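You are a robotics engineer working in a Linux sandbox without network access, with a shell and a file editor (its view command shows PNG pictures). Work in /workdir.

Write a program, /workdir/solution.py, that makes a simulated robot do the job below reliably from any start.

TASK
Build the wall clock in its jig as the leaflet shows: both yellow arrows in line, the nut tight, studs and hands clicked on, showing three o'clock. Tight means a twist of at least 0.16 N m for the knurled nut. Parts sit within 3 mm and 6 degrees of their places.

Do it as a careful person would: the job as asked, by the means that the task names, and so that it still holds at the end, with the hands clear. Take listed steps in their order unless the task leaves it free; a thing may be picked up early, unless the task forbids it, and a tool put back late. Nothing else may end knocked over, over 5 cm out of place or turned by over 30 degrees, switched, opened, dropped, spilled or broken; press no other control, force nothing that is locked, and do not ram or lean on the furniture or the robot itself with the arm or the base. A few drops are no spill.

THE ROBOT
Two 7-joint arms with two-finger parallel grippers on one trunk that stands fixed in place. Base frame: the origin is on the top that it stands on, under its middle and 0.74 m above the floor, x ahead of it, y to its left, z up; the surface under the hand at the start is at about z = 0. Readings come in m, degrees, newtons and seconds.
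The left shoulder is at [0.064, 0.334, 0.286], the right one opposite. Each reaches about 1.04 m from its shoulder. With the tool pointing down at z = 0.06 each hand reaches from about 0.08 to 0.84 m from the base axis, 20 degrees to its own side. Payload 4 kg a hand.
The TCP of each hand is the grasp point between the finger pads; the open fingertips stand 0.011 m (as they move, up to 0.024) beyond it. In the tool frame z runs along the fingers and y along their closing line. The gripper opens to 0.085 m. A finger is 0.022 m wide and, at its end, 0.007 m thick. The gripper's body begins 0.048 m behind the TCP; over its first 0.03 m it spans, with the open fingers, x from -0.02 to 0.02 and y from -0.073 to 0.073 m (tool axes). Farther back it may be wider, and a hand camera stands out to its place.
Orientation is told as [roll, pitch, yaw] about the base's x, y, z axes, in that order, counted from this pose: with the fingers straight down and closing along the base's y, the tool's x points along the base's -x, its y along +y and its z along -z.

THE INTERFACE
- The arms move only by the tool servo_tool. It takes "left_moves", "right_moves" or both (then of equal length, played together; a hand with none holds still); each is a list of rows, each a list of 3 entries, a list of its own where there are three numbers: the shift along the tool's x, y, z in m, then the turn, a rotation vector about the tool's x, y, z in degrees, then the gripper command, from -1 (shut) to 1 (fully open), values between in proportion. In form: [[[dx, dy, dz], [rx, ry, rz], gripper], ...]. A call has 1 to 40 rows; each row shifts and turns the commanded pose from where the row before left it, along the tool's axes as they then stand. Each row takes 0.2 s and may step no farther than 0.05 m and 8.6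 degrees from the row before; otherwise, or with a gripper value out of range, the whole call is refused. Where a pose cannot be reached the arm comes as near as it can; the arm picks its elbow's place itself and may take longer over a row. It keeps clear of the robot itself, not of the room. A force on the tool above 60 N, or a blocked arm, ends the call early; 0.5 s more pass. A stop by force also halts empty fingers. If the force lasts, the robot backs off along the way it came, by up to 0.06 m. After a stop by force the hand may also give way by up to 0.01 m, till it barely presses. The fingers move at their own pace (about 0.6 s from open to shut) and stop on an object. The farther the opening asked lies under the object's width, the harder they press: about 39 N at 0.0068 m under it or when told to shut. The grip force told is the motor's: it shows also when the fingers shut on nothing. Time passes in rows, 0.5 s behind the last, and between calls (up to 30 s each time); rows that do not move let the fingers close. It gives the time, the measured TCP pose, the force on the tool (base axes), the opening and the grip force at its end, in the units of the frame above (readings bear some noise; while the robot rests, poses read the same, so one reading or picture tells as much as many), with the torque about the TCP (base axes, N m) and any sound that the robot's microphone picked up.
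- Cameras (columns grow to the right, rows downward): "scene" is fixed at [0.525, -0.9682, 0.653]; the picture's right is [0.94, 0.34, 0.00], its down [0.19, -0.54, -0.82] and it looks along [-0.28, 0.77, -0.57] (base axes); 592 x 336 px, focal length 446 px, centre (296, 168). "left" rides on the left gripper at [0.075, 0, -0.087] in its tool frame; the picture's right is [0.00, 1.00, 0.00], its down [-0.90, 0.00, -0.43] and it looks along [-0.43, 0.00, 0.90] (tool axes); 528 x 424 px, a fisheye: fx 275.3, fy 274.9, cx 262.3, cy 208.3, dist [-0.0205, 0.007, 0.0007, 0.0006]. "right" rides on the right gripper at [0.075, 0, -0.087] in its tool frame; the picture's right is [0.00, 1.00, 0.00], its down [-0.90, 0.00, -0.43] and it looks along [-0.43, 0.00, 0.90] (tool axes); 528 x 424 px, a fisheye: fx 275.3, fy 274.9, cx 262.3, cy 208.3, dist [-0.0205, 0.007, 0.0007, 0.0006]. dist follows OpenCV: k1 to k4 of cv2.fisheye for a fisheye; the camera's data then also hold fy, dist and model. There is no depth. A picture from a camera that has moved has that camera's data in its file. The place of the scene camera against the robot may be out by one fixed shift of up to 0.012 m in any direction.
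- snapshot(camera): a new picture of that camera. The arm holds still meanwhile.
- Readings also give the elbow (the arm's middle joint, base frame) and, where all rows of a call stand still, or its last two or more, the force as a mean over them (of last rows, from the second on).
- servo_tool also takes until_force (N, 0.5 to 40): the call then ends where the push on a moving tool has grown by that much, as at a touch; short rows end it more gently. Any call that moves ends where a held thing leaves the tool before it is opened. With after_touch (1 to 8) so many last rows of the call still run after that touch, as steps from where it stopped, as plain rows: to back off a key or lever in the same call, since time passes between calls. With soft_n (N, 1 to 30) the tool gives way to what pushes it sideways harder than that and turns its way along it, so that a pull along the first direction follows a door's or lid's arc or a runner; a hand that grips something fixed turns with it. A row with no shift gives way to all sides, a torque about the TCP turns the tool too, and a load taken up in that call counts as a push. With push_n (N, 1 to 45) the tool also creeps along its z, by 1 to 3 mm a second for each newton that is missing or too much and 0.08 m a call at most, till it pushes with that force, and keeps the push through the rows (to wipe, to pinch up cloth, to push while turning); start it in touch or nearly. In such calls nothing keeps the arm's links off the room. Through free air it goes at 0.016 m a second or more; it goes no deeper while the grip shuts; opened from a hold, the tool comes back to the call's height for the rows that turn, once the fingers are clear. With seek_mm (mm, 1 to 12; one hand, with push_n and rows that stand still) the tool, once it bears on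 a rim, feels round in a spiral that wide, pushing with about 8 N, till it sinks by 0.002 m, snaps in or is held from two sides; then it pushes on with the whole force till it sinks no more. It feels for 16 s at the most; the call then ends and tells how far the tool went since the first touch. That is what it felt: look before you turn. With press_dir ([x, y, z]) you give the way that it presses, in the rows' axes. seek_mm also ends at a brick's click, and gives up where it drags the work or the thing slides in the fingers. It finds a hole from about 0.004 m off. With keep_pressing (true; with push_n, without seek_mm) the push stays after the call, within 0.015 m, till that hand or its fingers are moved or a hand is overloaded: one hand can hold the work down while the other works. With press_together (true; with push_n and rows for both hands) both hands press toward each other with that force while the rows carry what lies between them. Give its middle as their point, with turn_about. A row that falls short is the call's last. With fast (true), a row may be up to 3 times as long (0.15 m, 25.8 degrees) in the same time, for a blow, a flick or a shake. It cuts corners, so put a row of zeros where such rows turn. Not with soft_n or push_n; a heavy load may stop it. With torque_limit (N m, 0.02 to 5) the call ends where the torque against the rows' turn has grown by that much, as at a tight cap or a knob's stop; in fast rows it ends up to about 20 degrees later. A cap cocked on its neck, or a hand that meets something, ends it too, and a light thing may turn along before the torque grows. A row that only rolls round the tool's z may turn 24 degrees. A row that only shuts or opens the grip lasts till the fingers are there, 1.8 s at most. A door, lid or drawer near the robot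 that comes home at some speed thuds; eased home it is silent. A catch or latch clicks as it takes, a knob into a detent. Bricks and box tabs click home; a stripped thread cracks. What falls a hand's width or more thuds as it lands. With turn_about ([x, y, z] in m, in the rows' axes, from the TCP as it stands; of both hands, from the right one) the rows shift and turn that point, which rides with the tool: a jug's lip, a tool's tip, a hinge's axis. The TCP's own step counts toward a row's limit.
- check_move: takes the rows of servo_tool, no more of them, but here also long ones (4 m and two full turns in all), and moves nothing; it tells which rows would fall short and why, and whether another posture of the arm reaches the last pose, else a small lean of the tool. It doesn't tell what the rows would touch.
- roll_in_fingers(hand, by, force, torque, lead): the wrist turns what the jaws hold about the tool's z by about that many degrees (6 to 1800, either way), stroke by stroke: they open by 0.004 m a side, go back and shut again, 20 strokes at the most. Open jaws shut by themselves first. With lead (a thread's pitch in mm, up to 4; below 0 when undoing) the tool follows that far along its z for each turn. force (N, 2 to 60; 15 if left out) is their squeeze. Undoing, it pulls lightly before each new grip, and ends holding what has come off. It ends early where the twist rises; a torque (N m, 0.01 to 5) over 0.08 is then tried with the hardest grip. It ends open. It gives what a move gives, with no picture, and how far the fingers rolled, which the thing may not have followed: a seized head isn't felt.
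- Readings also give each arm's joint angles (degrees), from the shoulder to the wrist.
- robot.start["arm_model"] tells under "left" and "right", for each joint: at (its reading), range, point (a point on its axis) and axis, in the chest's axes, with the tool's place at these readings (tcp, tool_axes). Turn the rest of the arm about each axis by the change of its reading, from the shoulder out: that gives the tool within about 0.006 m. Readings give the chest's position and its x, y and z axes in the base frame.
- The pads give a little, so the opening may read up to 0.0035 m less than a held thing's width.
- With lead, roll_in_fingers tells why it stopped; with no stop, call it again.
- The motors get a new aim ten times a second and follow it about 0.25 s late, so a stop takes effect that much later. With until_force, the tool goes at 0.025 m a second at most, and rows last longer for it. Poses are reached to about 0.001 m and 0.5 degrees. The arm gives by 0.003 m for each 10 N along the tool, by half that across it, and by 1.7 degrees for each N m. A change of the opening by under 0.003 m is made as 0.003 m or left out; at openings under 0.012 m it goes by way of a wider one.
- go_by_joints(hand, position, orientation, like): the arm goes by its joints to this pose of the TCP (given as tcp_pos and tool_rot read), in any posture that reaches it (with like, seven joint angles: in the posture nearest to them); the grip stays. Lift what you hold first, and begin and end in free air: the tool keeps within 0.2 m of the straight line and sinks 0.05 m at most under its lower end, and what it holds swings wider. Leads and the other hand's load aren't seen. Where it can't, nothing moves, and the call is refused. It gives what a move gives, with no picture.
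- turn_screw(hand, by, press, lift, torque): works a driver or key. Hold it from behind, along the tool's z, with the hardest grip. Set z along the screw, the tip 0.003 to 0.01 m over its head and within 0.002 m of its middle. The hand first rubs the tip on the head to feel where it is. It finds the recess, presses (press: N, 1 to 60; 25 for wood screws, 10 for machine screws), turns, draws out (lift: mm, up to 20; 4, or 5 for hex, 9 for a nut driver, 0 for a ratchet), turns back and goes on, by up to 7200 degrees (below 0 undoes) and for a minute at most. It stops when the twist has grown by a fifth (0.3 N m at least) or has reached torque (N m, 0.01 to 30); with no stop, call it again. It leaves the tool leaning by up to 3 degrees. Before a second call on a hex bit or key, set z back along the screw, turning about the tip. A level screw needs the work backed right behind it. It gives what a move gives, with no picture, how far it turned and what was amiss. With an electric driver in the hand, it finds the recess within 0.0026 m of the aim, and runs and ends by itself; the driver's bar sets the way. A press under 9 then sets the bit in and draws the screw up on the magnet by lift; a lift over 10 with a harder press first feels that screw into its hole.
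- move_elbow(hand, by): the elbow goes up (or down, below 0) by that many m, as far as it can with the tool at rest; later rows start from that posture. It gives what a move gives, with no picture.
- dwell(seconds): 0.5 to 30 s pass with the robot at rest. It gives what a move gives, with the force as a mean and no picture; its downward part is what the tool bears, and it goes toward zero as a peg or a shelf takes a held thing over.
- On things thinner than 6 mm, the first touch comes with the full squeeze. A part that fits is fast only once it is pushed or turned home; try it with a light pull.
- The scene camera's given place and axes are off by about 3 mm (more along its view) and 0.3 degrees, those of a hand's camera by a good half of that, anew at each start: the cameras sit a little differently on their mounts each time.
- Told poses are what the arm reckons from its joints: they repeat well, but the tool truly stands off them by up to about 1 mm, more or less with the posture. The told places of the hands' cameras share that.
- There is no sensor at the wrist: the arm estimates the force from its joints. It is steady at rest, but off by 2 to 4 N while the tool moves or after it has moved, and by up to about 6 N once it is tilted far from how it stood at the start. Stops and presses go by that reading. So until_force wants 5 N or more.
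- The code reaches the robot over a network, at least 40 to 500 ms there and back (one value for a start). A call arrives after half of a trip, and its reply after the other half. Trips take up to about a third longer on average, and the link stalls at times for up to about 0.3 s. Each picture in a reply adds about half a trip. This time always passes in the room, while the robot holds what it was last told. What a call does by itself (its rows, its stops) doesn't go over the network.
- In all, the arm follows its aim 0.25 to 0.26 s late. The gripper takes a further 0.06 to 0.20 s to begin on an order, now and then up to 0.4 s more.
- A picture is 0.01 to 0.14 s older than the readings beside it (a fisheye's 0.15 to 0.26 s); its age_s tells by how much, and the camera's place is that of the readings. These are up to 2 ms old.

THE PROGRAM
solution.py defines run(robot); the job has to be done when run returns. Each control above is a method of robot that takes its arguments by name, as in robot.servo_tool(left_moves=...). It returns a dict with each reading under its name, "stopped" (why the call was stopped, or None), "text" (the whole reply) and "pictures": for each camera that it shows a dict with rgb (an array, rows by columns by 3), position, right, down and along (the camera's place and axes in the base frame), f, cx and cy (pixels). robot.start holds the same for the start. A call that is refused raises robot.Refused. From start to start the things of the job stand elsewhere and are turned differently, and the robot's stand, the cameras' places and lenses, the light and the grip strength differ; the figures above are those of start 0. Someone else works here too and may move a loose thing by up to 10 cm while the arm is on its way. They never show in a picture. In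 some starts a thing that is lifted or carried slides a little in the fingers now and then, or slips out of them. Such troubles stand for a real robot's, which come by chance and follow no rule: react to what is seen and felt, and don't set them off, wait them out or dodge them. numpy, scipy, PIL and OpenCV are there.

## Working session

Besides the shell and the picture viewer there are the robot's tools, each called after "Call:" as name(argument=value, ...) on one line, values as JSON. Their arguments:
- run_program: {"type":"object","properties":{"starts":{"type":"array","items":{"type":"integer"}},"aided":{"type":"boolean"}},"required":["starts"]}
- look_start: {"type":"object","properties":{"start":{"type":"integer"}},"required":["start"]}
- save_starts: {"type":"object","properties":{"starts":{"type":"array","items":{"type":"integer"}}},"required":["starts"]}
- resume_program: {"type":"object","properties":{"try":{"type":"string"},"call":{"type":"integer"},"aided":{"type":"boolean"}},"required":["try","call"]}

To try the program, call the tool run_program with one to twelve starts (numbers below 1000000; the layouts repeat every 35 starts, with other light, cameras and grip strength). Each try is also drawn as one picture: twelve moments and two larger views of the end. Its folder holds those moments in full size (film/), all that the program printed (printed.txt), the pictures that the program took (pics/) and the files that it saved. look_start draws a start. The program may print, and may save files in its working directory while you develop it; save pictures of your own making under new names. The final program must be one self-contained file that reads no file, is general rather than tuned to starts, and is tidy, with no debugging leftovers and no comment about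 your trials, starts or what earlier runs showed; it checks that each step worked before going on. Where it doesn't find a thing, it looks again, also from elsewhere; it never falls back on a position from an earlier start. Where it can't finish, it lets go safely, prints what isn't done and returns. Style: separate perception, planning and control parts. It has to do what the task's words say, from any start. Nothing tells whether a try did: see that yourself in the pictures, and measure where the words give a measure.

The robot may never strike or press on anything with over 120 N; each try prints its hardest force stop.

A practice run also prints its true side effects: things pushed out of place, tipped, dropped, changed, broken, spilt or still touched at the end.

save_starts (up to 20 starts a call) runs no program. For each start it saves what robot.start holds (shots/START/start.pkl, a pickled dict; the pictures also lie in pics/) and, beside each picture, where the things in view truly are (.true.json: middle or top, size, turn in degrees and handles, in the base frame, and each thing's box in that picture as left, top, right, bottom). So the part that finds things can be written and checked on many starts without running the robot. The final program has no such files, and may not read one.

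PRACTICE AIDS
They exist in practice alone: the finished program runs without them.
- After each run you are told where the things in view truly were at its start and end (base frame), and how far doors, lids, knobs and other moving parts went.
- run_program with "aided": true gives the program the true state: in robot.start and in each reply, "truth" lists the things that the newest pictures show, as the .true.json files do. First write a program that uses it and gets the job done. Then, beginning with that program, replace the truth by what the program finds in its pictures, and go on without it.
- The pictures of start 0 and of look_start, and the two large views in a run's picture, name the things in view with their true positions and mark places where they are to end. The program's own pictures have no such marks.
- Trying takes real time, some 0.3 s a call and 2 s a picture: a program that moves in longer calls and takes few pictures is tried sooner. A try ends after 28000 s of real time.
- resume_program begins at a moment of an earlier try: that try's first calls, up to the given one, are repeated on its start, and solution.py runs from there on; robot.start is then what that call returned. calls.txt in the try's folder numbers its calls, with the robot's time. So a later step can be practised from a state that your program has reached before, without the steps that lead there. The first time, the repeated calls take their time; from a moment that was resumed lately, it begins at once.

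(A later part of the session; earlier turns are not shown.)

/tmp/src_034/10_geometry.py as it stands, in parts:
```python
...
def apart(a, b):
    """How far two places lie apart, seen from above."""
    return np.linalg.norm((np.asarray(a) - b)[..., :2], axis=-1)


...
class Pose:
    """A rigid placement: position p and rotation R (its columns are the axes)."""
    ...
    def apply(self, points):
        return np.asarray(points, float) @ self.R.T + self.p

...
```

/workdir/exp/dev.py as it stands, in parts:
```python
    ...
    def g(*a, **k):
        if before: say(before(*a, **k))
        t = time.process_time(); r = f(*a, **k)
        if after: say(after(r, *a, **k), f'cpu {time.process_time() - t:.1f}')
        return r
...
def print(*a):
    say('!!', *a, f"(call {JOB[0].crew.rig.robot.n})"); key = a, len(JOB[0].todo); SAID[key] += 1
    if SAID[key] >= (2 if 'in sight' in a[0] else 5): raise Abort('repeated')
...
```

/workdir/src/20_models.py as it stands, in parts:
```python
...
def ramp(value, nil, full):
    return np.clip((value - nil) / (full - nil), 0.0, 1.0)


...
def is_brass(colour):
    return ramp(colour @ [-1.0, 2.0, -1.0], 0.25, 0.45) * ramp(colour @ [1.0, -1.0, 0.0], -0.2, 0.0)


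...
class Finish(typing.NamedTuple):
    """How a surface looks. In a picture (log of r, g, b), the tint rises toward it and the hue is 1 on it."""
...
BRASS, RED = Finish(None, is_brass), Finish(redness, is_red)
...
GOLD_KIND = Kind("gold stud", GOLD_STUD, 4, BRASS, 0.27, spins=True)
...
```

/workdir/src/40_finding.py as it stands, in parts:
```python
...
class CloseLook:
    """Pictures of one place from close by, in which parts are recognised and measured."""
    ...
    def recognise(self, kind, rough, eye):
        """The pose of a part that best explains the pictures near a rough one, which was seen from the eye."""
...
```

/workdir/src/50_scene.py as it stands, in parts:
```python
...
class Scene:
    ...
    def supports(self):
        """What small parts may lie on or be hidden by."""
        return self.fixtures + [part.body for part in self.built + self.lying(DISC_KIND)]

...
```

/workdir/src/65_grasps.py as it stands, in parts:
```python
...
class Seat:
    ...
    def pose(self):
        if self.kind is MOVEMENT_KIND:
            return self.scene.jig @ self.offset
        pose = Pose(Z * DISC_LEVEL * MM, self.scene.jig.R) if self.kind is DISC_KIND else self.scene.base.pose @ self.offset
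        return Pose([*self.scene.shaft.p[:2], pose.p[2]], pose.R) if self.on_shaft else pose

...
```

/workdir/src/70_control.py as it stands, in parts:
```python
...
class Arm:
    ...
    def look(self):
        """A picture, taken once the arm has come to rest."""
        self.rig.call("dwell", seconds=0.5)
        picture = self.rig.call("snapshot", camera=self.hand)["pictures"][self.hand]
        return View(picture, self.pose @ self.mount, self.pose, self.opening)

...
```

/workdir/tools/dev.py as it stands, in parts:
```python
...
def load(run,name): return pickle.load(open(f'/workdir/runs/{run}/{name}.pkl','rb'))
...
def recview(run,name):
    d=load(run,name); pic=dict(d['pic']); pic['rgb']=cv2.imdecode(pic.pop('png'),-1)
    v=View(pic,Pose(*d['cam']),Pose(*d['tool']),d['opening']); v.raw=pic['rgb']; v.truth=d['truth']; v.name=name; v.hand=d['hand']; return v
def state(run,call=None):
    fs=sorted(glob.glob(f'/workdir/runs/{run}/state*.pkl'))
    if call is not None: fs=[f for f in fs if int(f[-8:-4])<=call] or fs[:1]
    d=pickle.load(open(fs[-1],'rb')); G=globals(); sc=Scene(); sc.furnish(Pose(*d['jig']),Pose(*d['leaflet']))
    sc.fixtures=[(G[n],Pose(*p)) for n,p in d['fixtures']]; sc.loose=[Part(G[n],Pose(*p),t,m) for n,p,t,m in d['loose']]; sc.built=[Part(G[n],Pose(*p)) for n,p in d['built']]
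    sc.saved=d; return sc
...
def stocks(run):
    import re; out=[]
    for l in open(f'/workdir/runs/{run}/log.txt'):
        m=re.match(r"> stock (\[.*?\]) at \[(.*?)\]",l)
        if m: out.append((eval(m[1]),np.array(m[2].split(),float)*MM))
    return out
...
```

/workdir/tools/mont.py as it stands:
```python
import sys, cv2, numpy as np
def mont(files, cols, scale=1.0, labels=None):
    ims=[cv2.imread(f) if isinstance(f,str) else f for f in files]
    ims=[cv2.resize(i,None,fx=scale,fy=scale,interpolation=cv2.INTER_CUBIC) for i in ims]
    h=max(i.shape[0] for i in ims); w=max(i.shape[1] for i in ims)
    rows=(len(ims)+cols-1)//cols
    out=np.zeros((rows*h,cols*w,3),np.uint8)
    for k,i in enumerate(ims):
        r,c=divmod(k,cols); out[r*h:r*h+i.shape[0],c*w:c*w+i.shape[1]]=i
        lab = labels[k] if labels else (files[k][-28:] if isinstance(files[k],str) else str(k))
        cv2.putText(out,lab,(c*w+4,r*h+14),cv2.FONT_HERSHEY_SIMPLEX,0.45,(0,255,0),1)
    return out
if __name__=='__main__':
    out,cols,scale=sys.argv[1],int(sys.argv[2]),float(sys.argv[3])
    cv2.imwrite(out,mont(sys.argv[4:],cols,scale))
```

View /workdir/v/a.png

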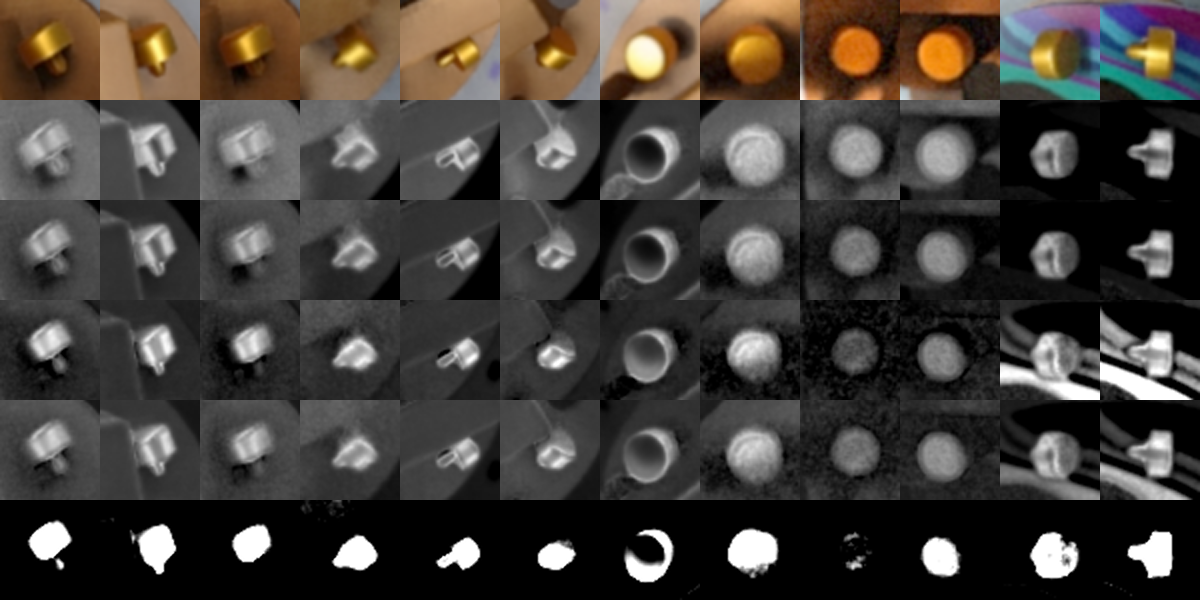

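```bash
cd /workdir && sed -n 75,175p src/30_camera.py; sed -n '/^class Shape/,/def distance/p' src/10_geometry.py
```

```text
    def __init__(self, view, shape, pose, reach, screens=(), tint=None):
        points, tangents = shape.outline(pose, view.camera.p)
        seen = view.shows(points, screens) if len(points) else np.zeros(0, bool)
        self.view, self.points, tangents = view, points[seen], tangents[seen]
        if not seen.any():
            self.offsets = self.strength = np.zeros(0)
            self.gradient = np.zeros((0, 3))
            return
        self.pixels = view.project(self.points)
        motion = np.stack([view.project(self.points + axis * 1e-5) - self.pixels for axis in (X, Y, Z)], -1) / 1e-5
        along = unit(np.einsum("ijk,ik->ij", motion, tangents))
        self.normals = along[:, ::-1] * [-1.0, 1.0]
        self.gradient = np.einsum("ijk,ij->ik", motion, self.normals)
        self._search(along, reach, tint)

    def _search(self, along, reach, tint):
        steps = np.arange(-reach - 1.5, reach + 1.51, 0.5)
        spots = self.pixels[:, None] + steps[:, None] * self.normals[:, None]
        profile = sum(self.view.sample(spots + side * along[:, None]) for side in (-0.7, 0.7)) / 2
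        mean = profile.mean(1, keepdims=True)
        step = (profile[:, :-4] - profile[:, 4:]) / (np.linalg.norm(mean, axis=-1, keepdims=True) + 0.12)
        shade = (step * unit(mean)).sum(-1)
        hue = np.linalg.norm(step - shade[..., None] * unit(mean), axis=-1)
        strength = np.hypot(shade, 3.0 * hue)
        if tint is not None:
            tinge = tint(np.log(profile + 0.05))
            strength *= np.clip((tinge[:, :-4] - tinge[:, 4:]) / (0.15 * strength + 1e-6), 0.0, 1.0)
        before, here, after = strength[:, :-2], strength[:, 1:-1], strength[:, 2:]
        places = steps[3:-3]
        level = np.linalg.norm(profile[:, 1:-5] + profile[:, 5:-1], axis=-1) / 2 + 0.12
        merit = here / level * np.exp(-(places / reach) ** 2) * ((here >= before) & (here > after))
        pick = np.arange(len(merit)), merit.argmax(1)
        bend = np.minimum(before[pick] - 2 * here[pick] + after[pick], -1e-9)
        self.offsets = places[pick[1]] + 0.25 * np.clip((before[pick] - after[pick]) / bend, -1, 1)
        self.strength = here[pick] * (merit[pick] > 0)

    def weights(self, tolerance):
        return np.minimum(self.strength / CLEAR_EDGE, 1.0) ** 2 / (1.0 + (self.offsets / tolerance) ** 2) ** 2

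    def rows(self, centre):
        """How the offsets change with a shift of the shape and a turn about the centre."""
        return np.c_[self.gradient, np.cross(self.points - centre, self.gradient)]

    def agreement(self):
        """For each point, how well a clear edge lies on it (0 to 1)."""
        return np.minimum(self.strength / CLEAR_EDGE, 1.0) * np.exp(-0.5 * (self.offsets / 0.7) ** 2)


class Fit:
    """A fitted pose, the share of its outline that the pictures bear out, and the length seen (mm)."""

    def __init__(self, pose, score, length=0.0):
        self.pose, self.score, self.length = pose, score, length


def fit_outline(shape, guess, views, shift=(5, 5, 0.5), swing=(0.1, 0.1, 10), axes=None,
                reaches=(5, 3, 2, 1.5, 1.5), screens=(), tint=None):
    """Moves a shape from a guess until its outline lies on the pictures' edges.

    shift (mm) and swing (degrees) tell how far the guess may be off along and about the axes.
    """
    axes = np.eye(3) if axes is None else axes
    prior = np.zeros((6, 6))
    prior[:3, :3] = axes @ np.diag((np.array(shift, float) * MM) ** -2) @ axes.T
    prior[3:, 3:] = axes @ np.diag(np.radians(swing) ** -2) @ axes.T
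    pose = guess
    for reach in reaches:
        drift = np.r_[pose.p - guess.p, np.radians(turn_vector(pose.R @ guess.R.T))]
        normal, pull = prior.copy(), -prior @ drift
        for view in views:
            edges = Edges(view, shape, pose, reach, screens, tint)
            rows, weights = edges.rows(pose.p), edges.weights(0.6 * reach)
            normal += rows.T @ (rows * weights[:, None])
            pull += rows.T @ (weights * edges.offsets)
        pose = pose.nudged(np.linalg.solve(normal, pull))
    agreement = np.concatenate([Edges(view, shape, pose, 1.5, screens, tint).agreement() for view in views])
    return Fit(pose, float(agreement.mean()) if len(agreement) else 0.0, len(agreement) * shape.spacing)


def fit_mount(views, mount, shape, pose):
    """The camera's true place on the hand and a fixture's fit, from pictures of it at several turns of the wrist."""
    spread = np.r_[[2 * MM] * 3, np.radians([0.2] * 3), 0.02, 0.02, 0.01 * MM, 1e-5, 1e-5, 0.1]
    drift = np.zeros(12)

    def sightings(reach):
        for view in views:
            view.camera = view.tool @ mount
            yield view, Edges(view, shape, pose, reach)

    for reach in np.repeat([16, 12, 9, 6, 4, 3, 2, 1.5], 2):
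        normal = np.diag(spread ** -2)
        pull = -normal @ drift
        for view, edges in sightings(reach):
            rows = np.c_[-edges.rows(view.camera.p) @ np.kron(np.eye(2), view.tool.R), edges.rows(pose.p)]
            weights = edges.weights(0.6 * reach) * 0.3
            normal += rows.T @ (rows * weights[:, None])
            pull += rows.T @ (weights * edges.offsets)
        move = np.linalg.solve(normal, pull)
        drift += move
        mount, pose = mount.nudged(move[:6]), pose.nudged(move[6:])
    return mount, Fit(pose, float(np.concatenate([edges.agreement() for _, edges in sightings(1.5)]).mean()))
class Shape:
    """Solids with flat marks (polygon in mm, height in mm, +1 or -1 for the side it faces) and holes for studs.

    With creases, an edge between two faces in sight shows if they differ by that much in the light from above.
    """

    def __init__(self, solids, marks=(), holes=(), spacing=1.5, creases=None):
        self.solids, self.holes = list(solids), np.reshape(holes, (-1, 2)) * MM
        self.spacing, self.creases = spacing, creases
        marks = [*marks, *[(circle(3.3, hole, 16)[::-1], solids[0].high / MM, 1) for hole in holes]]
        points, tangents, faces, owners = [], [], [], []

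        def add(starts, ends, first, second, owner):
            spots, along, segment = spaced_along(starts, ends, spacing * MM)
            points.append(spots)
            tangents.append(along)
            faces.append(np.stack([first[segment], second[segment]], 1))
            owners.append(np.full(len(spots), owner))

        for number, solid in enumerate(self.solids):
            count = len(solid.corners)
            bottom, top = solid.vertices().reshape(2, count, 3)
            side, up = solid.planes[:count], np.tile(Z, (count, 1))
            add(top, np.roll(top, -1, 0), up, side, number)
            add(np.roll(bottom, -1, 0), bottom, -up, side, number)
            add(top, bottom, side, np.roll(side, 1, 0), number)
        for polygon, height, facing in marks:
            ring = np.c_[polygon, np.full(len(polygon), height)][::facing] * MM
            up = np.tile(Z * facing, (len(ring), 1))
            add(ring, np.roll(ring, -1, 0), up, -up, -1)
        self.points, self.tangents = np.vstack(points), np.vstack(tangents)
        self.faces, self.owners = np.vstack(faces), np.concatenate(owners)
        self.low, self.high = self.vertices().min(0), self.vertices().max(0)

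    def vertices(self):
        return np.vstack([solid.vertices() for solid in self.solids])

    def distance(self, points):
```

```bash
cd /workdir && sed -n 5,40p src/30_camera.py; cat > /tmp/gd.py <<'EOF'
exec(open('/workdir/tools/dev.py').read())
import re,os
cases=[]
for r in sorted(glob.glob('/workdir/runs/0[34][257]_start*')):
    r=r.split('/')[-1]
    if not glob.glob(f'/workdir/runs/{r}/state*.pkl') or r[:3] not in ('035','047'): continue
    seen=collections.Counter()
    for names,pl in stocks(r):
        d=load(r,names[0]); t=d['truth'] or []; t=t.get('things',t) if isinstance(t,dict) else t
        call=int(names[0][1:]); J=state(r,0).jig if 0 else None
        for x in t:
            if x['name']=='gold hour stud':
                cases.append((r,names,pl,x['centre'],x['tilt'],x['yaw']))
out=[]; jigs={}; seen=collections.Counter()
for r,names,pl,c,tilt,yaw in cases:
    if r not in jigs: jigs[r]=state(r,0).jig
    c=np.array(c)
    if apart(jigs[r].apply(pl),c)<0.045 and not (abs(c[2]-0.067)<0.0015):
        key=(r,tuple(np.round(c,2))); seen[key]+=1
        if seen[key]<=(3 if c[2]>0.0085 else 1): out.append((r,names,c,tilt,yaw))
for pr in [(191,194),(206,209),(273,276),(279,282),(426,429),(432,435)]: out.append(('047_start218',['v%04d'%n for n in pr],jigs['047_start218'].apply([-.063,-.035,.015]),90,0))
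pickle.dump(out,open('/tmp/gold_cases.pkl','wb')); print(len(out),collections.Counter((o[3]//15*15,round(o[2][2]*100)) for o in out))
EOF
OMP_NUM_THREADS=1 python3 /tmp/gd.py
```

```text
# ======================================================================================

class View:
    """One picture with the camera that took it (camera axes: right, down, along)."""

    def __init__(self, picture, camera=None, tool=None, opening=None):
        axes = np.array([picture["right"], picture["down"], picture["along"]], float)
        self.camera = camera or Pose(picture["position"], orthonormal(axes.T))
        self.tool, self.opening = tool, opening
        self.focal = np.array([picture["f"], picture.get("fy", picture["f"])], float)
        self.centre = np.array([picture["cx"], picture["cy"]], float) - 0.5
        self.fisheye = np.array(picture["dist"], float) if picture.get("model") == "fisheye" else None
        self.rgb = cv2.GaussianBlur(np.asarray(picture["rgb"], np.float32) / 255.0, (0, 0), 0.6)
        self.size = np.array(self.rgb.shape[1::-1])
        self.screens = [] if tool is None else [(hand_outline(opening), tool)]

    def _stretch(self, angle):
        return 1.0 + np.polyval(np.r_[self.fisheye[::-1], 0.0], angle * angle)

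    def project(self, points):
        q = self.camera.local(points)
        if self.fisheye is None:
            return q[..., :2] / np.maximum(q[..., 2:], 1e-6) * self.focal + self.centre
        off_axis = np.hypot(q[..., 0], q[..., 1]) + 1e-12
        angle = np.arctan2(off_axis, q[..., 2])
        return q[..., :2] * (angle * self._stretch(angle) / off_axis)[..., None] * self.focal + self.centre

    def ray(self, pixels):
        m = (np.asarray(pixels, float) - self.centre) / self.focal
        if self.fisheye is None:
            return unit(np.concatenate([m, np.ones_like(m[..., :1])], -1)) @ self.camera.R.T
        angle = bent = np.hypot(m[..., 0], m[..., 1]) + 1e-12
        for _ in range(4):
            angle = bent / self._stretch(angle)
        q = np.concatenate([m * (np.sin(angle) / bent)[..., None], np.cos(angle)[..., None]], -1)
        return q @ self.camera.R.T
105 Counter({(0, 1): 84, (90, 1): 9, (60, 7): 3, (30, 1): 2, (0, 2): 2, (45, 1): 2, (180, 1): 1, (30, 7): 1, (45, 7): 1})
```

```bash
cd /workdir && cat > /tmp/ge.py <<'EOF'
exec(open('/workdir/tools/dev.py').read())
cases=pickle.load(open('/tmp/gold_cases.pkl','rb'))
def y1(c): return 0.4*(c[...,0]-c[...,2])
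def y2(c): return 0.4*(c[...,0]-c[...,2])+0.5*ramp(c[...,1],-0.15,0.03)
def y3(c): return 0.3*(c[...,0]+c[...,1])/2*1.3-0.3*c[...,2]
def h2(c): return np.maximum(is_brass(c),ramp(c@[1.,0,-1.]-cv2.blur((c@[1.,0,-1.]).astype(np.float32),(41,41)),0.3,0.6)*ramp(c@[-1.,2,-1.],0.0,0.2))
F={'old':BRASS,'y1':Finish(y1,is_brass),'y2':Finish(y2,is_brass),'y2h':Finish(y2,h2)}
exec(open('/tmp/gf.py').read())
res=[]; rng=np.random.default_rng(0)
for i,(r,names,c,tilt,yaw) in list(enumerate(cases))[int(sys.argv[1])::2]:
    sc=state(r,int(names[0][1:])); vs=[recview(r,n) for n in names]; look=CloseLook(vs,sc.supports()); row={}
    rough=Pose(c+rng.normal(0,0.002,3)-GOLD_KIND.middle)
    for k,f in F.items():
        K=GOLD_KIND; K.finish=f; g=look.recognise(K,rough,vs[0].camera.p)
        row[k]=(g.score,g.pose.tilt,np.linalg.norm(g.pose.apply(K.middle)-c)*1000,g.pose.p,g.pose.R)
    res.append((i,row))
pickle.dump(res,open(f'/tmp/ge{sys.argv[1]}.pkl','wb'))
EOF
echo > /tmp/gf.py; cat > /tmp/gs.py <<'EOF'
import pickle,numpy as np
cases=pickle.load(open('/tmp/gold_cases.pkl','rb')); res=sorted(pickle.load(open('/tmp/ge0.pkl','rb'))+pickle.load(open('/tmp/ge1.pkl','rb')),key=lambda r:r[0])
ks=list(res[0][1])
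for k in ks:
    s=np.array([r[k][0] for _,r in res]); bad=np.array([abs(r[k][1]-cases[i][3])>20 for i,r in res]); d=np.array([r[k][2] for _,r in res])
    print(k,'pct',np.round(np.percentile(s,[5,10,25,50,75]),2),'wrong tilt',bad.sum(),'of which >0.27',(bad&(s>0.27)).sum(),'d',np.round(np.percentile(d[~bad&(s>0.2)],[50,90]),1))
for i,r in res:
    if any(v[0]<0.3 or abs(v[1]-cases[i][3])>20 for v in r.values()): print(i,cases[i][0][-3:],cases[i][1][0],'z%.0f t%d'%(cases[i][2][2]*1000,cases[i][3]),' | '.join('%.2f %3.0f'%r[k][:2] for k in ks))
EOF
(OMP_NUM_THREADS=1 python3 /tmp/ge.py 0 &  OMP_NUM_THREADS=1 python3 /tmp/ge.py 1; wait); python3 /tmp/gs.py
```

```text
old pct [0.2  0.3  0.49 0.63 0.69] wrong tilt 8 of which >0.27 3 d [0.9 2.2]
y1 pct [0.19 0.26 0.43 0.59 0.67] wrong tilt 15 of which >0.27 9 d [0.8 1.9]
y2 pct [0.21 0.29 0.45 0.59 0.66] wrong tilt 22 of which >0.27 16 d [0.9 2.4]
y2h pct [0.31 0.38 0.49 0.6  0.68] wrong tilt 21 of which >0.27 20 d [0.8 2.4]
1 188 v0076 z8 t0 0.50   0 | 0.43   0 | 0.49  45 | 0.52  45
5 189 v0070 z8 t0 0.67   0 | 0.58   0 | 0.61  45 | 0.61  45
9 190 v0074 z8 t0 0.68   0 | 0.63   0 | 0.63   0 | 0.73  45
16 194 v0113 z7 t44 0.25  45 | 0.28 180 | 0.29 148 | 0.49  45
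17 194 v0244 z8 t180 0.52 180 | 0.47 180 | 0.44  45 | 0.44  45
18 197 v0063 z8 t0 0.63   0 | 0.48  45 | 0.51  45 | 0.52  45
25 199 v0121 z14 t0 0.53   0 | 0.38  30 | 0.42  45 | 0.44  45
44 207 v0080 z8 t0 0.36  45 | 0.47  45 | 0.47  45 | 0.53  45
46 207 v0498 z74 t72 0.32  45 | 0.43  45 | 0.42  45 | 0.51  45
48 207 v0569 z74 t72 0.34  72 | 0.24  45 | 0.32 153 | 0.39  45
54 209 v0101 z14 t0 0.31   0 | 0.18  15 | 0.21   0 | 0.35   0
55 209 v0155 z14 t0 0.45   0 | 0.20   0 | 0.29  45 | 0.39  45
56 209 v0161 z14 t0 0.00   0 | 0.00   0 | 0.00   0 | 0.37  45
57 209 v0439 z8 t0 0.21   0 | 0.25   0 | 0.24   0 | 0.57   0
62 218 v0106 z8 t0 0.60   0 | 0.42   0 | 0.50  45 | 0.50  45
73 227 v0110 z8 t0 0.49   0 | 0.52  24 | 0.46  45 | 0.45  45
82 233 v0076 z14 t0 0.53   0 | 0.41   0 | 0.49  22 | 0.50  22
88 235 v0151 z14 t0 0.49   0 | 0.32  45 | 0.33  45 | 0.30  45
95 241 v0204 z13 t44 0.29  45 | 0.33  19 | 0.33  19 | 0.37  45
96 241 v0215 z13 t45 0.23 161 | 0.29 159 | 0.29 159 | 0.31 159
99 218 v0191 z15 t90 0.20  90 | 0.18  90 | 0.19 180 | 0.24  90
100 218 v0206 z15 t90 0.13 180 | 0.00   0 | 0.18 180 | 0.30 154
101 218 v0273 z15 t90 0.14 146 | 0.22 140 | 0.22 140 | 0.29 147
102 218 v0279 z15 t90 0.00   0 | 0.25 152 | 0.25 152 | 0.31  45
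103 218 v0426 z15 t90 0.00   0 | 0.16 180 | 0.16 180 | 0.22 142
104 218 v0432 z15 t90 0.28  45 | 0.00   0 | 0.00   0 | 0.42  28
```

```bash
cd /workdir; wc -l src/*; cat tools/ed.py; cat exp/dev.py
```

```text
   272 src/10_geometry.py
   210 src/20_models.py
   175 src/30_camera.py
   275 src/40_finding.py
   311 src/50_scene.py
   323 src/60_kinematics.py
   520 src/65_grasps.py
   181 src/70_control.py
   141 src/80_crew.py
   158 src/82_search.py
   430 src/85_handling.py
   111 src/90_job.py
  3107 total
def sub(f,a,b):
    f='/workdir/'+f if '/' in f else __import__('glob').glob(f'/workdir/src/{f}*')[0]
    s=open(f).read(); assert s.count(a)==1,(f,a[:80],s.count(a)); open(f,'w').write(s.replace(a,b))
def between(f,a,b,new):
    """replaces from the start of a up to (not including) b"""
    f='/workdir/'+f if '/' in f else __import__('glob').glob(f'/workdir/src/{f}*')[0]
    s=open(f).read(); assert s.count(a)==1,(f,a[:80],s.count(a)); i=s.index(a); j=len(s) if b is None else s.index(b,i+1); open(f,'w').write(s[:i]+new+s[j:])
_job_run = run
def things_true(rec):
    t = rec.last_truth or []
    return t.get('things', t) if isinstance(t, dict) else t
def jl(scene, p): return np.round(scene.jig.local(p) * 1000, 1)
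def desc(scene, part): return f"{part.kind.name}@{jl(scene, part.pose.p)} tilt {part.pose.tilt:.0f} yaw {wrap((heading(part.pose.axis) if part.kind.spins else part.pose.yaw) - scene.jig.yaw):.1f} tr {part.trust:.2f}"
def state_of(job):
    sc = job.scene; P = lambda p: (p.p, p.R); names = {id(v): k for k, v in globals().items() if isinstance(v, (Shape, Kind))}
    return dict(jig=P(sc.jig), leaflet=P(sc.room[1][1]), fixtures=[(names[id(s)], P(p)) for s, p in sc.fixtures],
                loose=[(names[id(p.kind)], P(p.pose), p.trust, p.measured) for p in sc.loose], built=[(names[id(p.kind)], P(p.pose)) for p in sc.built],
                mounts=[P(a.mount) for a in (job.crew.left, job.crew.right)], todo=len(job.todo), active=job.crew.active.hand,
                parked=[a.hand for a in job.crew.parked], joints=[a.joints for a in (job.crew.left, job.crew.right)], call=job.crew.rig.robot.n)
def trace(cls, name, before=None, after=None):
    f = getattr(cls, name)
    def g(*a, **k):
        if before: say(before(*a, **k))
        t = time.process_time(); r = f(*a, **k)
        if after: say(after(r, *a, **k), f'cpu {time.process_time() - t:.1f}')
        return r
    setattr(cls, name, g)
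JOB = []
def _ckpt(job, seat):
    pickle.dump(state_of(job), open(f'state{job.crew.rig.robot.n:04d}.pkl', 'wb'))
    return f"== {seat.name} t={job.crew.rig.readings['time_s']:.0f} call {job.crew.rig.robot.n}"
trace(Job, '_install', _ckpt)
def _save(): pickle.dump(state_of(JOB[0]), open(f'state{JOB[0].crew.rig.robot.n:04d}.pkl', 'wb')); return ''
trace(Job, '_clear_jig', lambda job: _save() + f"== clear t={job.crew.rig.readings['time_s']:.0f} call {job.crew.rig.robot.n}")
trace(GraspPlanner, 'stroke', None, lambda r, s, part: '> stroke ' + (f"{r[0].hand} from {jl(s.scene, r[2].start.p)} way {np.round(s.scene.jig.R.T @ r[2].way * 1000)} open {r[2].opening} press {r[2].press}" if r else 'none'))
trace(Scene, 'find_hand', None, lambda r, s, k, seat, v: f"> hand {v[0].name} {k.name} score {r.score:.2f} yaw {wrap(r.pose.yaw - seat.yaw):.1f}")
trace(Handler, '_drive_home', None, lambda r, s, seat, h, yaw, swing=0: f'> drive home {r} swing {swing:.1f}')
trace(Handler, 'carry_out', lambda s, t: _save() + f"> move {desc(s.scene, t.part)} -> {t.goal.name if isinstance(t.goal, Seat) else 'rest ' + str(t.goal.tilt)} {t.arm.hand} cost {t.cost:.1f} slant {t.grasp.slant:.0f} spare {t.grasp.spare * 1000:.1f} w {t.grasp.grip.width * 1000:.1f}")
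trace(Handler, 'shove', lambda s, part: _save() + f"> shove {desc(s.scene, part)}", lambda r, s, part: f"> shoved {r}")
trace(Handler, 'finish', lambda s, seat, part: f"> finish {desc(s.scene, part)}")
trace(Scene, 'confirm', None, lambda r, s, part, v: f"> confirm {v.name} {r} {desc(s, part)}")
trace(Scene, 'refit_clock', None, lambda r, s, v, *a: f"> refit {v.name} {r} {desc(s, s.base)}")
trace(Scene, 'find_on_seat', None, lambda r, s, k, seat, v: f"> onseat {[x.name for x in v]} {k.name} score {r.score:.2f} off {np.round(seat.local(r.pose.p) * 1000, 1)} yaw {wrap(r.pose.yaw - seat.yaw):.1f}")
trace(Scene, 'take_stock', None, lambda r, s, vs, place, rad, hints, lenient: f"> stock {[v.name for v in vs]} at {jl(s, place)}: {[f'{h.kind.name[:4]} {h.trust:.2f}' for h in hints]} " + '; '.join(desc(s, p) for p in s.loose if apart(p.middle, place) < rad + 0.02))
trace(Finder, '_search', lambda s, kind, place, spared: f"> search {kind.name} missing {s.scene.missing(kind)} spared {spared}")
trace(Finder, 'take_inventory', None, lambda r, s: '> inventory ' + ' '.join(f"{k.name}:{len(s.scene.lying(k))}" for k in SMALL_KINDS + [DISC_KIND]) + f" fixtures {len(s.scene.fixtures)}")
trace(DiscCarrier, '_see', None, lambda r, s, guess: f"> disc seen {jl(s.scene, r.p)} yaw {wrap(r.yaw - s.scene.jig.yaw):.1f} tilt {r.tilt:.1f} guess {jl(s.scene, guess.p)}")
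_ml = measure_load
def measure_load(view, load):
    f = _ml(view, load); say(f"> load {view.name} {load.kind.name} score {f.score:.2f} shift {np.round((f.pose.p - load.pose.p) * 1000, 1)} turn {np.round(turn_vector(f.pose.R @ load.pose.R.T), 1)}"); return f
_init = Job.__init__
def _job_init(s, robot): _init(s, robot); JOB.append(s)
Job.__init__ = _job_init
SAID = collections.Counter()
class Abort(Exception): pass
def print(*a):
    say('!!', *a, f"(call {JOB[0].crew.rig.robot.n})"); key = a, len(JOB[0].todo); SAID[key] += 1
    if SAID[key] >= (2 if 'in sight' in a[0] else 5): raise Abort('repeated')
_call = Rig.call
def call(s, control, **k):
    if s.readings['time_s'] > TIME_CAP and not SAID['cap']: SAID['cap'] = 1; raise Abort('time')
    return _call(s, control, **k)
Rig.call = call
TIME_CAP = 3600
def run(robot):
    rec = Rec(robot)
    try: _job_run(rec)
    except Abort as e: say('!! ABORT', e)
    except Exception: say('!! CRASH', traceback.format_exc())
    job = JOB[0]; say('!! END', job.crew.rig.readings['time_s'], 'cpu', time.process_time(), 'MB', __import__('resource').getrusage(0).ru_maxrss // 1024)
    try: job.crew.look_at(job.scene.jig.p + Z * 0.095, (0.2, 0.24))
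    except Exception as e: say('no last look', e)
```

```bash
cd /workdir; cat src/50_scene*
```

```text
# ======================================================================================
# Perception: what is known of the scene
# ======================================================================================

SURE, LENIENCE = 0.08, 0.75


class Part:
    """A part with its pose. Trust is how well pictures bore it out; it sinks as tries on it fail."""

    def __init__(self, kind, pose, trust=1.0, measured=True):
        self.kind, self.pose, self.trust, self.measured = kind, pose, trust, measured

    @property
    def body(self):
        return self.kind.shape, self.pose

    @property
    def middle(self):
        return self.pose.apply(self.kind.middle)

    def covers(self, point, eye):
        """Whether the part lies on the line of sight through a point."""
        beyond = point + unit(point - eye) * 0.03
        return self.kind.shape.hides(self.pose.local(eye), self.pose.local([beyond]), 2.2 * MM)[0]


class Scene:
    """The fixtures, the parts that lie about, and the parts that are built in."""

    def __init__(self):
        self.jig = self.leaflet = None
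        self.room = [(TABLE, Pose()), (UNSEEN, Pose()), *TRUNK]
        self.fixtures = []
        self.loose = []
        self.built = []
        self.last_stops, self.failures, self.false_alarms = [], [], []

    def furnish(self, jig, leaflet):
        self.jig, self.leaflet = jig, leaflet
        self.room = [(TABLE, Pose()), (LEAFLET_STAND, leaflet), (BACK_WALL, Pose(leaflet.p, jig.R)),
                     (SIDE_WALL, jig), *TRUNK]
        self.fixtures = [(JIG, jig)]

    def lying(self, kind):
        """The loose parts of a kind, the most trusted first."""
        return sorted((part for part in self.loose if part.kind is kind), key=lambda part: -part.trust)

    def wanted(self, kind):
        """How many parts of a kind are still to be built in."""
        return kind.count - sum(part.kind is kind for part in self.built)

    def missing(self, kind):
        """How many of the wanted parts of a kind haven't been found for sure."""
        return max(0, self.wanted(kind) - sum(part.trust > kind.least_score + SURE for part in self.lying(kind)))

    def failures_at(self, part):
        """How often a part has been tried in vain where it lies."""
        return sum(apart(part.middle, place) < 4 * MM for place in self.failures)

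    def supports(self):
        """What small parts may lie on or be hidden by."""
        return self.fixtures + [part.body for part in self.built + self.lying(DISC_KIND)]

    def screens(self):
        """What stands high enough to hide parts from above."""
        return self.room[1:] + [body for body in self.supports() if body[0] not in (TRAY, RACK)]

    def bodies(self, but=None):
        return self.room + self.fixtures + [part.body for part in self.built + self.loose if part is not but]

    def ground(self, points):
        """The height of what lies under each point."""
        tops = [(shape.top_under(pose.local(points)), pose.p[2]) for shape, pose in self.supports()]
        return np.max([np.where(top > 0, top + level, 0.0) for top, level in tops], 0)

    def over_hole(self, point):
        """Whether a point lies over one of the disc's holes, whose rings look much like white studs."""
        holes = np.array(list(HOUR_SPOTS.values())) * MM
        return any(apart(pose.apply(holes), point).min() < 8 * MM for shape, pose in self.supports() if shape is DISC)

    def settled(self, kind, pose):
        """A measured pose, lowered or raised onto what the part nearly rests on."""
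        feet = pose.apply(kind.feet)
        gap = (feet[:, 2] - self.ground(feet)).min()
        return pose.raised(-gap) if abs(gap) < 2.6 * MM else pose

    def note_dropped(self, kind, pose):
        """Notes that a part has left a hand at a pose, and must have come to lie somewhere below it."""
        middle = pose.apply(kind.middle)
        fall = max(0.0, middle[2] - self.ground(middle[None])[0] - 0.009)
        self.loose.append(Part(kind, pose.raised(-fall), measured=False))

    @property
    def base(self):
        """What the next parts are built onto: the movement, and later the disc."""
        return [part for part in self.built if part.kind in (MOVEMENT_KIND, DISC_KIND)][-1]

    @property
    def shaft(self):
        return self.built[0].pose

    def refit_clock(self, view, screens=()):
        """Follows the clock, which has some play in its jig, in a picture; tells whether that showed it."""
        def refit(shape, part, guesses, play, twist):
            hiding = [*screens, *(other.body for other in self.built
                                  if other is not part and not (shape is STUD_RING and other.kind in STUD_KINDS))]
            return max((fit_outline(shape, guess, [view], (play, play, 0.1), (0.05, 0.05, twist), screens=hiding,
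                                    reaches=(reach, 0.6 * reach, 3, 2, 1.5, 1.5)) for guess, reach in guesses),
                       key=lambda fit: fit.score)

        def follow(part, fit, parts):
            motion = Pose.level([*fit.pose.p[:2], part.pose.p[2]], fit.pose.yaw) @ part.pose.inverse()
            for each in parts:
                each.pose = motion @ each.pose

        movement, base = self.built[0], self.base
        if base is not movement:
            disc = refit(DISC, base, [(base.pose, 4), (base.pose, 12)], 3, 3)
            if disc.score < 0.35:
                return False
            follow(base, disc, self.built)
            studs = None if self.wanted(WHITE_KIND) else refit(STUD_RING, base, [(base.pose, 4), (base.pose, 8)], 0.5, 3)
            if studs and studs.score > 0.35 and studs.length > 80:
                follow(base, studs, self.built)
        guesses = [(movement.pose.shifted(offset), 4) for offset in [0 * X, *(2 * MM * COMPASS[::2])]]
        shaft = refit(SHAFT, movement, guesses, 2, 0.05)
        seen = shaft.score > 0.42 and shaft.length > 15 and apart(shaft.pose.p, base.pose.p) < (
            4 * MM if base is movement else 2 * MM)
        if seen:
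            follow(movement, shaft, [part for part in self.built if part.kind not in (DISC_KIND, *STUD_KINDS)])
        return seen or base is not movement

    def confirm(self, part, view):
        """Brings a loose part's pose up to date from one picture; tells whether it may still be there."""
        look, kind = CloseLook([view], self.supports()), part.kind
        points = part.pose.apply(kind.shape.points)
        if view.shows(points + unit(view.camera.p - points) * 4 * MM, self.supports()).mean() < 0.55:
            return True
        fit = max((look.judge(kind, fit_outline(
            kind.shape, part.pose, [view], (2, 2, 0.1), (0.1, 0.1, 8), reaches=(reach, 3, 2, 1.5, 1.5),
            screens=self.supports(), tint=finish.tint).pose, finish)
            for reach in (3, 7) for finish in (kind.finish, Finish(None, kind.finish.hue))), key=lambda fit: fit.score)
        part.measured = fit.score > 0.65 * kind.least_score
        if part.measured:
            part.pose = fit.pose
            return True
        self.false_alarms.append(part.middle)
        return any(apart(part.middle, place) < 4 * MM for place in self.false_alarms[:-1])

    def find_on_seat(self, kind, seat, views):
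        """The best fit for a part that sits on its seat or stands straight above it."""
        look = CloseLook(views, self.supports())
        play = 2.5 if kind is MOVEMENT_KIND else 0.4
        return max((look.judge(kind, fit_outline(
            kind.shape, seat.raised(height * MM), views, (play, play, 1), (0.3, 0.3, 4), screens=self.supports(),
            reaches=(2 + 2 * play, 3, 2, 1.5, 1.5), tint=kind.finish.tint).pose)
            for height in range(0, 3 if kind is MOVEMENT_KIND else 24, 2)), key=lambda fit: fit.score)

    def find_hand(self, kind, seat, views):
        """The best fit for a hand on its seat, whichever way it points."""
        screens = [body for body in self.supports() if body[0] is not kind.shape]
        return max((fit_outline(kind.shape, seat @ Pose.level(Z * lift * MM, yaw), views, (0.7, 0.7, 0.7), (0.3, 0.3, 4),
                                screens=screens, tint=kind.finish.tint)
                    for yaw in range(-42, 43, 3) for lift in ((0.5, 7) if kind is HOUR_KIND else (0.5,))),
                   key=lambda fit: fit.score)

    def take_stock(self, views, place, radius, hints=(), lenient=False):
        """Brings the list of loose parts round a place into line with close pictures of it.

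        Hints are parts that may lie there, roughly as given. Less proof will do where a part lay before, or if lenient.
        """
        look, eye = CloseLook(views, self.supports()), views[0].camera.p
        plans = [Plan(view, place, radius + 0.045, self.room[1:]) for view in views]

        def within(point, slack=0.0):
            return apart(point, place) < radius + slack and all(
                view.shows(point[None] + unit(view.camera.p - point) * 0.016, self.screens())[0] for view in views)

        def rivals(kind):
            """The parts whose place in the pictures a part of this kind can't share."""
            built = [part for part in self.built if part.kind in STUD_KINDS + HAND_KINDS
                     or (part.kind.two_sided and kind in STUD_KINDS)]
            return built + [part for part in self.loose if part.kind is not DISC_KIND]

        def fits_for(kind, others):
            """Fits for the parts of a kind that were known or hinted at, and for those that show from above."""
            fits = [look.judge(kind, look.refine(kind, part.pose)) for part in stale if part.kind is kind]
            leads = [(match.score, match.pose, plan.view) for plan in plans
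                     for match in plan.matches(kind.shape, kind.middle, usual_rests(kind), kind.finish, kind.count + 2)
                     if match.score > 0.3 and within(match.pose.apply(kind.middle), 0.008)]
            leads += [(0.0, part.pose, views[0]) for part in hints if part.kind is kind]
            faint = kind in HAND_KINDS and any(part.kind is kind for part in hints)
            for score, pose, view in sorted(leads, key=lambda lead: -lead[0]):
                if not any(part.covers(pose.apply(kind.middle), view.camera.p) for part in others) and (
                        score == 0.0 or faint or look.glimpse(kind, pose, view) > 0.5 * kind.least_score):
                    fits.append(look.recognise(kind, pose, view.camera.p))
                    others = others + [Part(kind, fits[-1].pose)] * (fits[-1].score > kind.least_score + SURE)
            return fits

        def believed(kind, fit):
            """The part that a fit stands for; None if it isn't borne out well enough."""
            part = Part(kind, fit.pose, fit.score * look.likelihood(kind, fit.pose) ** 0.2)
            earlier = [other for other in known if other.kind is kind and apart(other.middle, part.middle) < 0.02]
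            if kind.two_sided and earlier and earlier[0].pose.axis @ part.pose.axis < 0:
                part.pose = kind.turned_over(part.pose)
            part.pose, part.trust = self.settled(kind, part.pose), part.trust * 0.85 ** self.failures_at(part)
            bar = kind.least_score + 0.2 * self.over_hole(part.pose.p)
            return part if part.trust > bar * (LENIENCE if earlier or lenient else 1.0) else None

        known, stale = self.loose, [part for part in self.loose if part.kind is not DISC_KIND and within(part.middle)]
        self.loose = [part for part in known if part not in stale]
        found = []
        for kind in filter(self.missing, SMALL_KINDS):
            plain = [part for _, part in found if part.trust > 0.55 and part.kind.radius > 1.3 * kind.radius]
            parts = [(look.merit(kind, fit), believed(kind, fit)) for fit in fits_for(kind, rivals(kind) + plain)]
            found += [(merit, part) for merit, part in parts if part]
        for _, part in sorted(found, key=lambda entry: -entry[0]):
            if not any(part.covers(other.middle, eye) or other.covers(part.middle, eye) for other in rivals(part.kind)):
                self.loose.append(part)


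def find_hole(view, seat, screens):
    """The middle of the hole at a stud's seat, as far as a picture shows it better than the whole disc does."""
    fit = fit_outline(HOLE_RING, seat, [view], (1, 1, 0.05), (0.01,) * 3, reaches=(3, 2, 1.5, 1.5), screens=screens)
    return fit.pose.p if fit.score > 0.33 and fit.length > 35 and apart(fit.pose.p, seat.p) < 1.6 * MM else seat.p


def measure_load(view, load):
    """A held part's pose in the tool frame, as it shows between the fingers; it may have slid down in them."""
    look, kind = CloseLook([view], []), load.kind
    swing = (6, 4, 3) if kind in WASHER_KINDS else (0.4, 2.5, 3)

    def option(slide, spin, reach, tint):
        guess = (view.tool @ load.pose @ Pose.level(Z * 0, spin)).raised(-slide * MM)
        pose = fit_outline(kind.shape, guess, [view], (2, 0.4, 0.3 + 0.1 * slide), swing, view.tool.R,
                           (reach, 3, 2, 1.5, 1.5), tint=tint).pose
        fit = Fit(view.tool.inverse() @ pose, look.judge(kind, pose, Finish(tint)).score)
        return fit.score * np.exp(-(apart(pose.p, guess.p) / (6 * MM)) ** 2) * (0.85 if slide or spin else 1.0), fit

    slides = () if kind in WASHER_KINDS else np.arange(2, min(10, kind.shape.high[2] / MM - 1), 2)
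    spins = (-12, -8, -4, 4, 8, 12) if kind in HAND_KINDS else ()
    starts = [(0, 0, 3), (0, 0, 7), *((slide, 0, 3) for slide in slides), *((0, spin, 3) for spin in spins)]
    return max((option(*start, tint) for start in starts for tint in {None, kind.finish.tint}),
               key=lambda entry: entry[0])[1]


class Survey:
    """Pictures from high up of the table round a place, and the spots in them that may hold a part."""

    SHARP = 1.75 * MM

    def __init__(self, scene, centre, radius, spin=0.0):
        self.scene, self.centre, self.radius, self.spin = scene, centre, radius, spin
        self.views, self.aims, self.checked = [], [], collections.defaultdict(list)
        self._matches = {}

    def next_aim(self):
        """Where to point the camera next; None once all has been seen."""
        ticks = np.arange(-self.radius, self.radius, 0.03)
        cells = np.stack(np.meshgrid(self.centre[0] + ticks, self.centre[1] + ticks, [0.012]), -1).reshape(-1, 3)
        cells = cells[(apart(cells, self.centre) < self.radius) & (cells[:, 0] > -0.05)]
        for shape, pose in self.scene.room[1:] + self.scene.supports():
            for height in (0.006, 0.045):
                cells = cells[shape.distance(pose.local(cells + Z * height)) > 4 * MM]
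        for aim in self.aims:
            cells = cells[apart(cells, aim) > 0.07]
        for view in self.views:
            near = np.linalg.norm(cells - view.camera.p, axis=1) < self.SHARP * view.focal[0]
            cells = cells[~(view.shows(cells, self.scene.screens()) & near)]
        if not len(cells):
            return None
        worth = np.exp(-(apart(cells, self.centre) / (0.6 * self.radius)) ** 2)
        gain = np.exp(-(apart(cells[:, None], cells) / 0.13) ** 2) @ worth
        self.aims.append(cells[gain.argmax()] * [1.0, 1.0, 0.0])
        return self.aims[-1]

    def _redraw(self, view):
        plans = [Plan(view, view.at_height(view.centre - [0, 60], 0.012), 0.33, self.scene.screens())]
        if self.scene.built:
            top = self.scene.ground(self.scene.jig.apply([[0.04, 0.0, 0.075]]))[0]
            plans.append(Plan(view, self.scene.jig.p + Z * (top + 0.006), 0.1, self.scene.room[1:]))
        return plans

    def _match(self, view, kind):
        matches = [match for plan in self._redraw(view)
                   for match in plan.matches(kind.shape, kind.middle, usual_rests(kind), kind.finish, 6 + kind.count)]
        look = CloseLook([view], [])
        return [Fit(match.pose, (match.score + look.glimpse(kind, match.pose, view)) / 2) for match in matches]

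    def best_sighting(self, kind, in_vain):
        """The most promising sighting of a kind that hasn't had a close look yet, as a part; nil trust if none.

        Spots that have been looked at in vain before count for less.
        """
        def weighed(match):
            visits = sum(apart(match.pose.apply(kind.middle), spot) < 0.015 for spot in in_vain)
            return Part(kind, match.pose, match.score * 0.8 ** (visits + 2 * self.scene.over_hole(match.pose.p)))

        known = [part for part in self.scene.loose + self.scene.built if part.kind in SMALL_KINDS]
        self._matches.update({(view, kind): self._match(view, kind) for view in self.views
                              if (view, kind) not in self._matches})
        sightings = [(weighed(match), view) for view in self.views for match in self._matches[view, kind]]
        for part, view in sorted(sightings, key=lambda sighting: -sighting[0].trust):
            if (apart(part.middle, self.centre) < self.radius
                    and all(apart(part.middle, spot) > 0.02 for spot in self.checked[kind])
                    and not any(other.covers(part.middle, view.camera.p) for other in known)):
                return part
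        return Part(kind, Pose(), 0.0)
```

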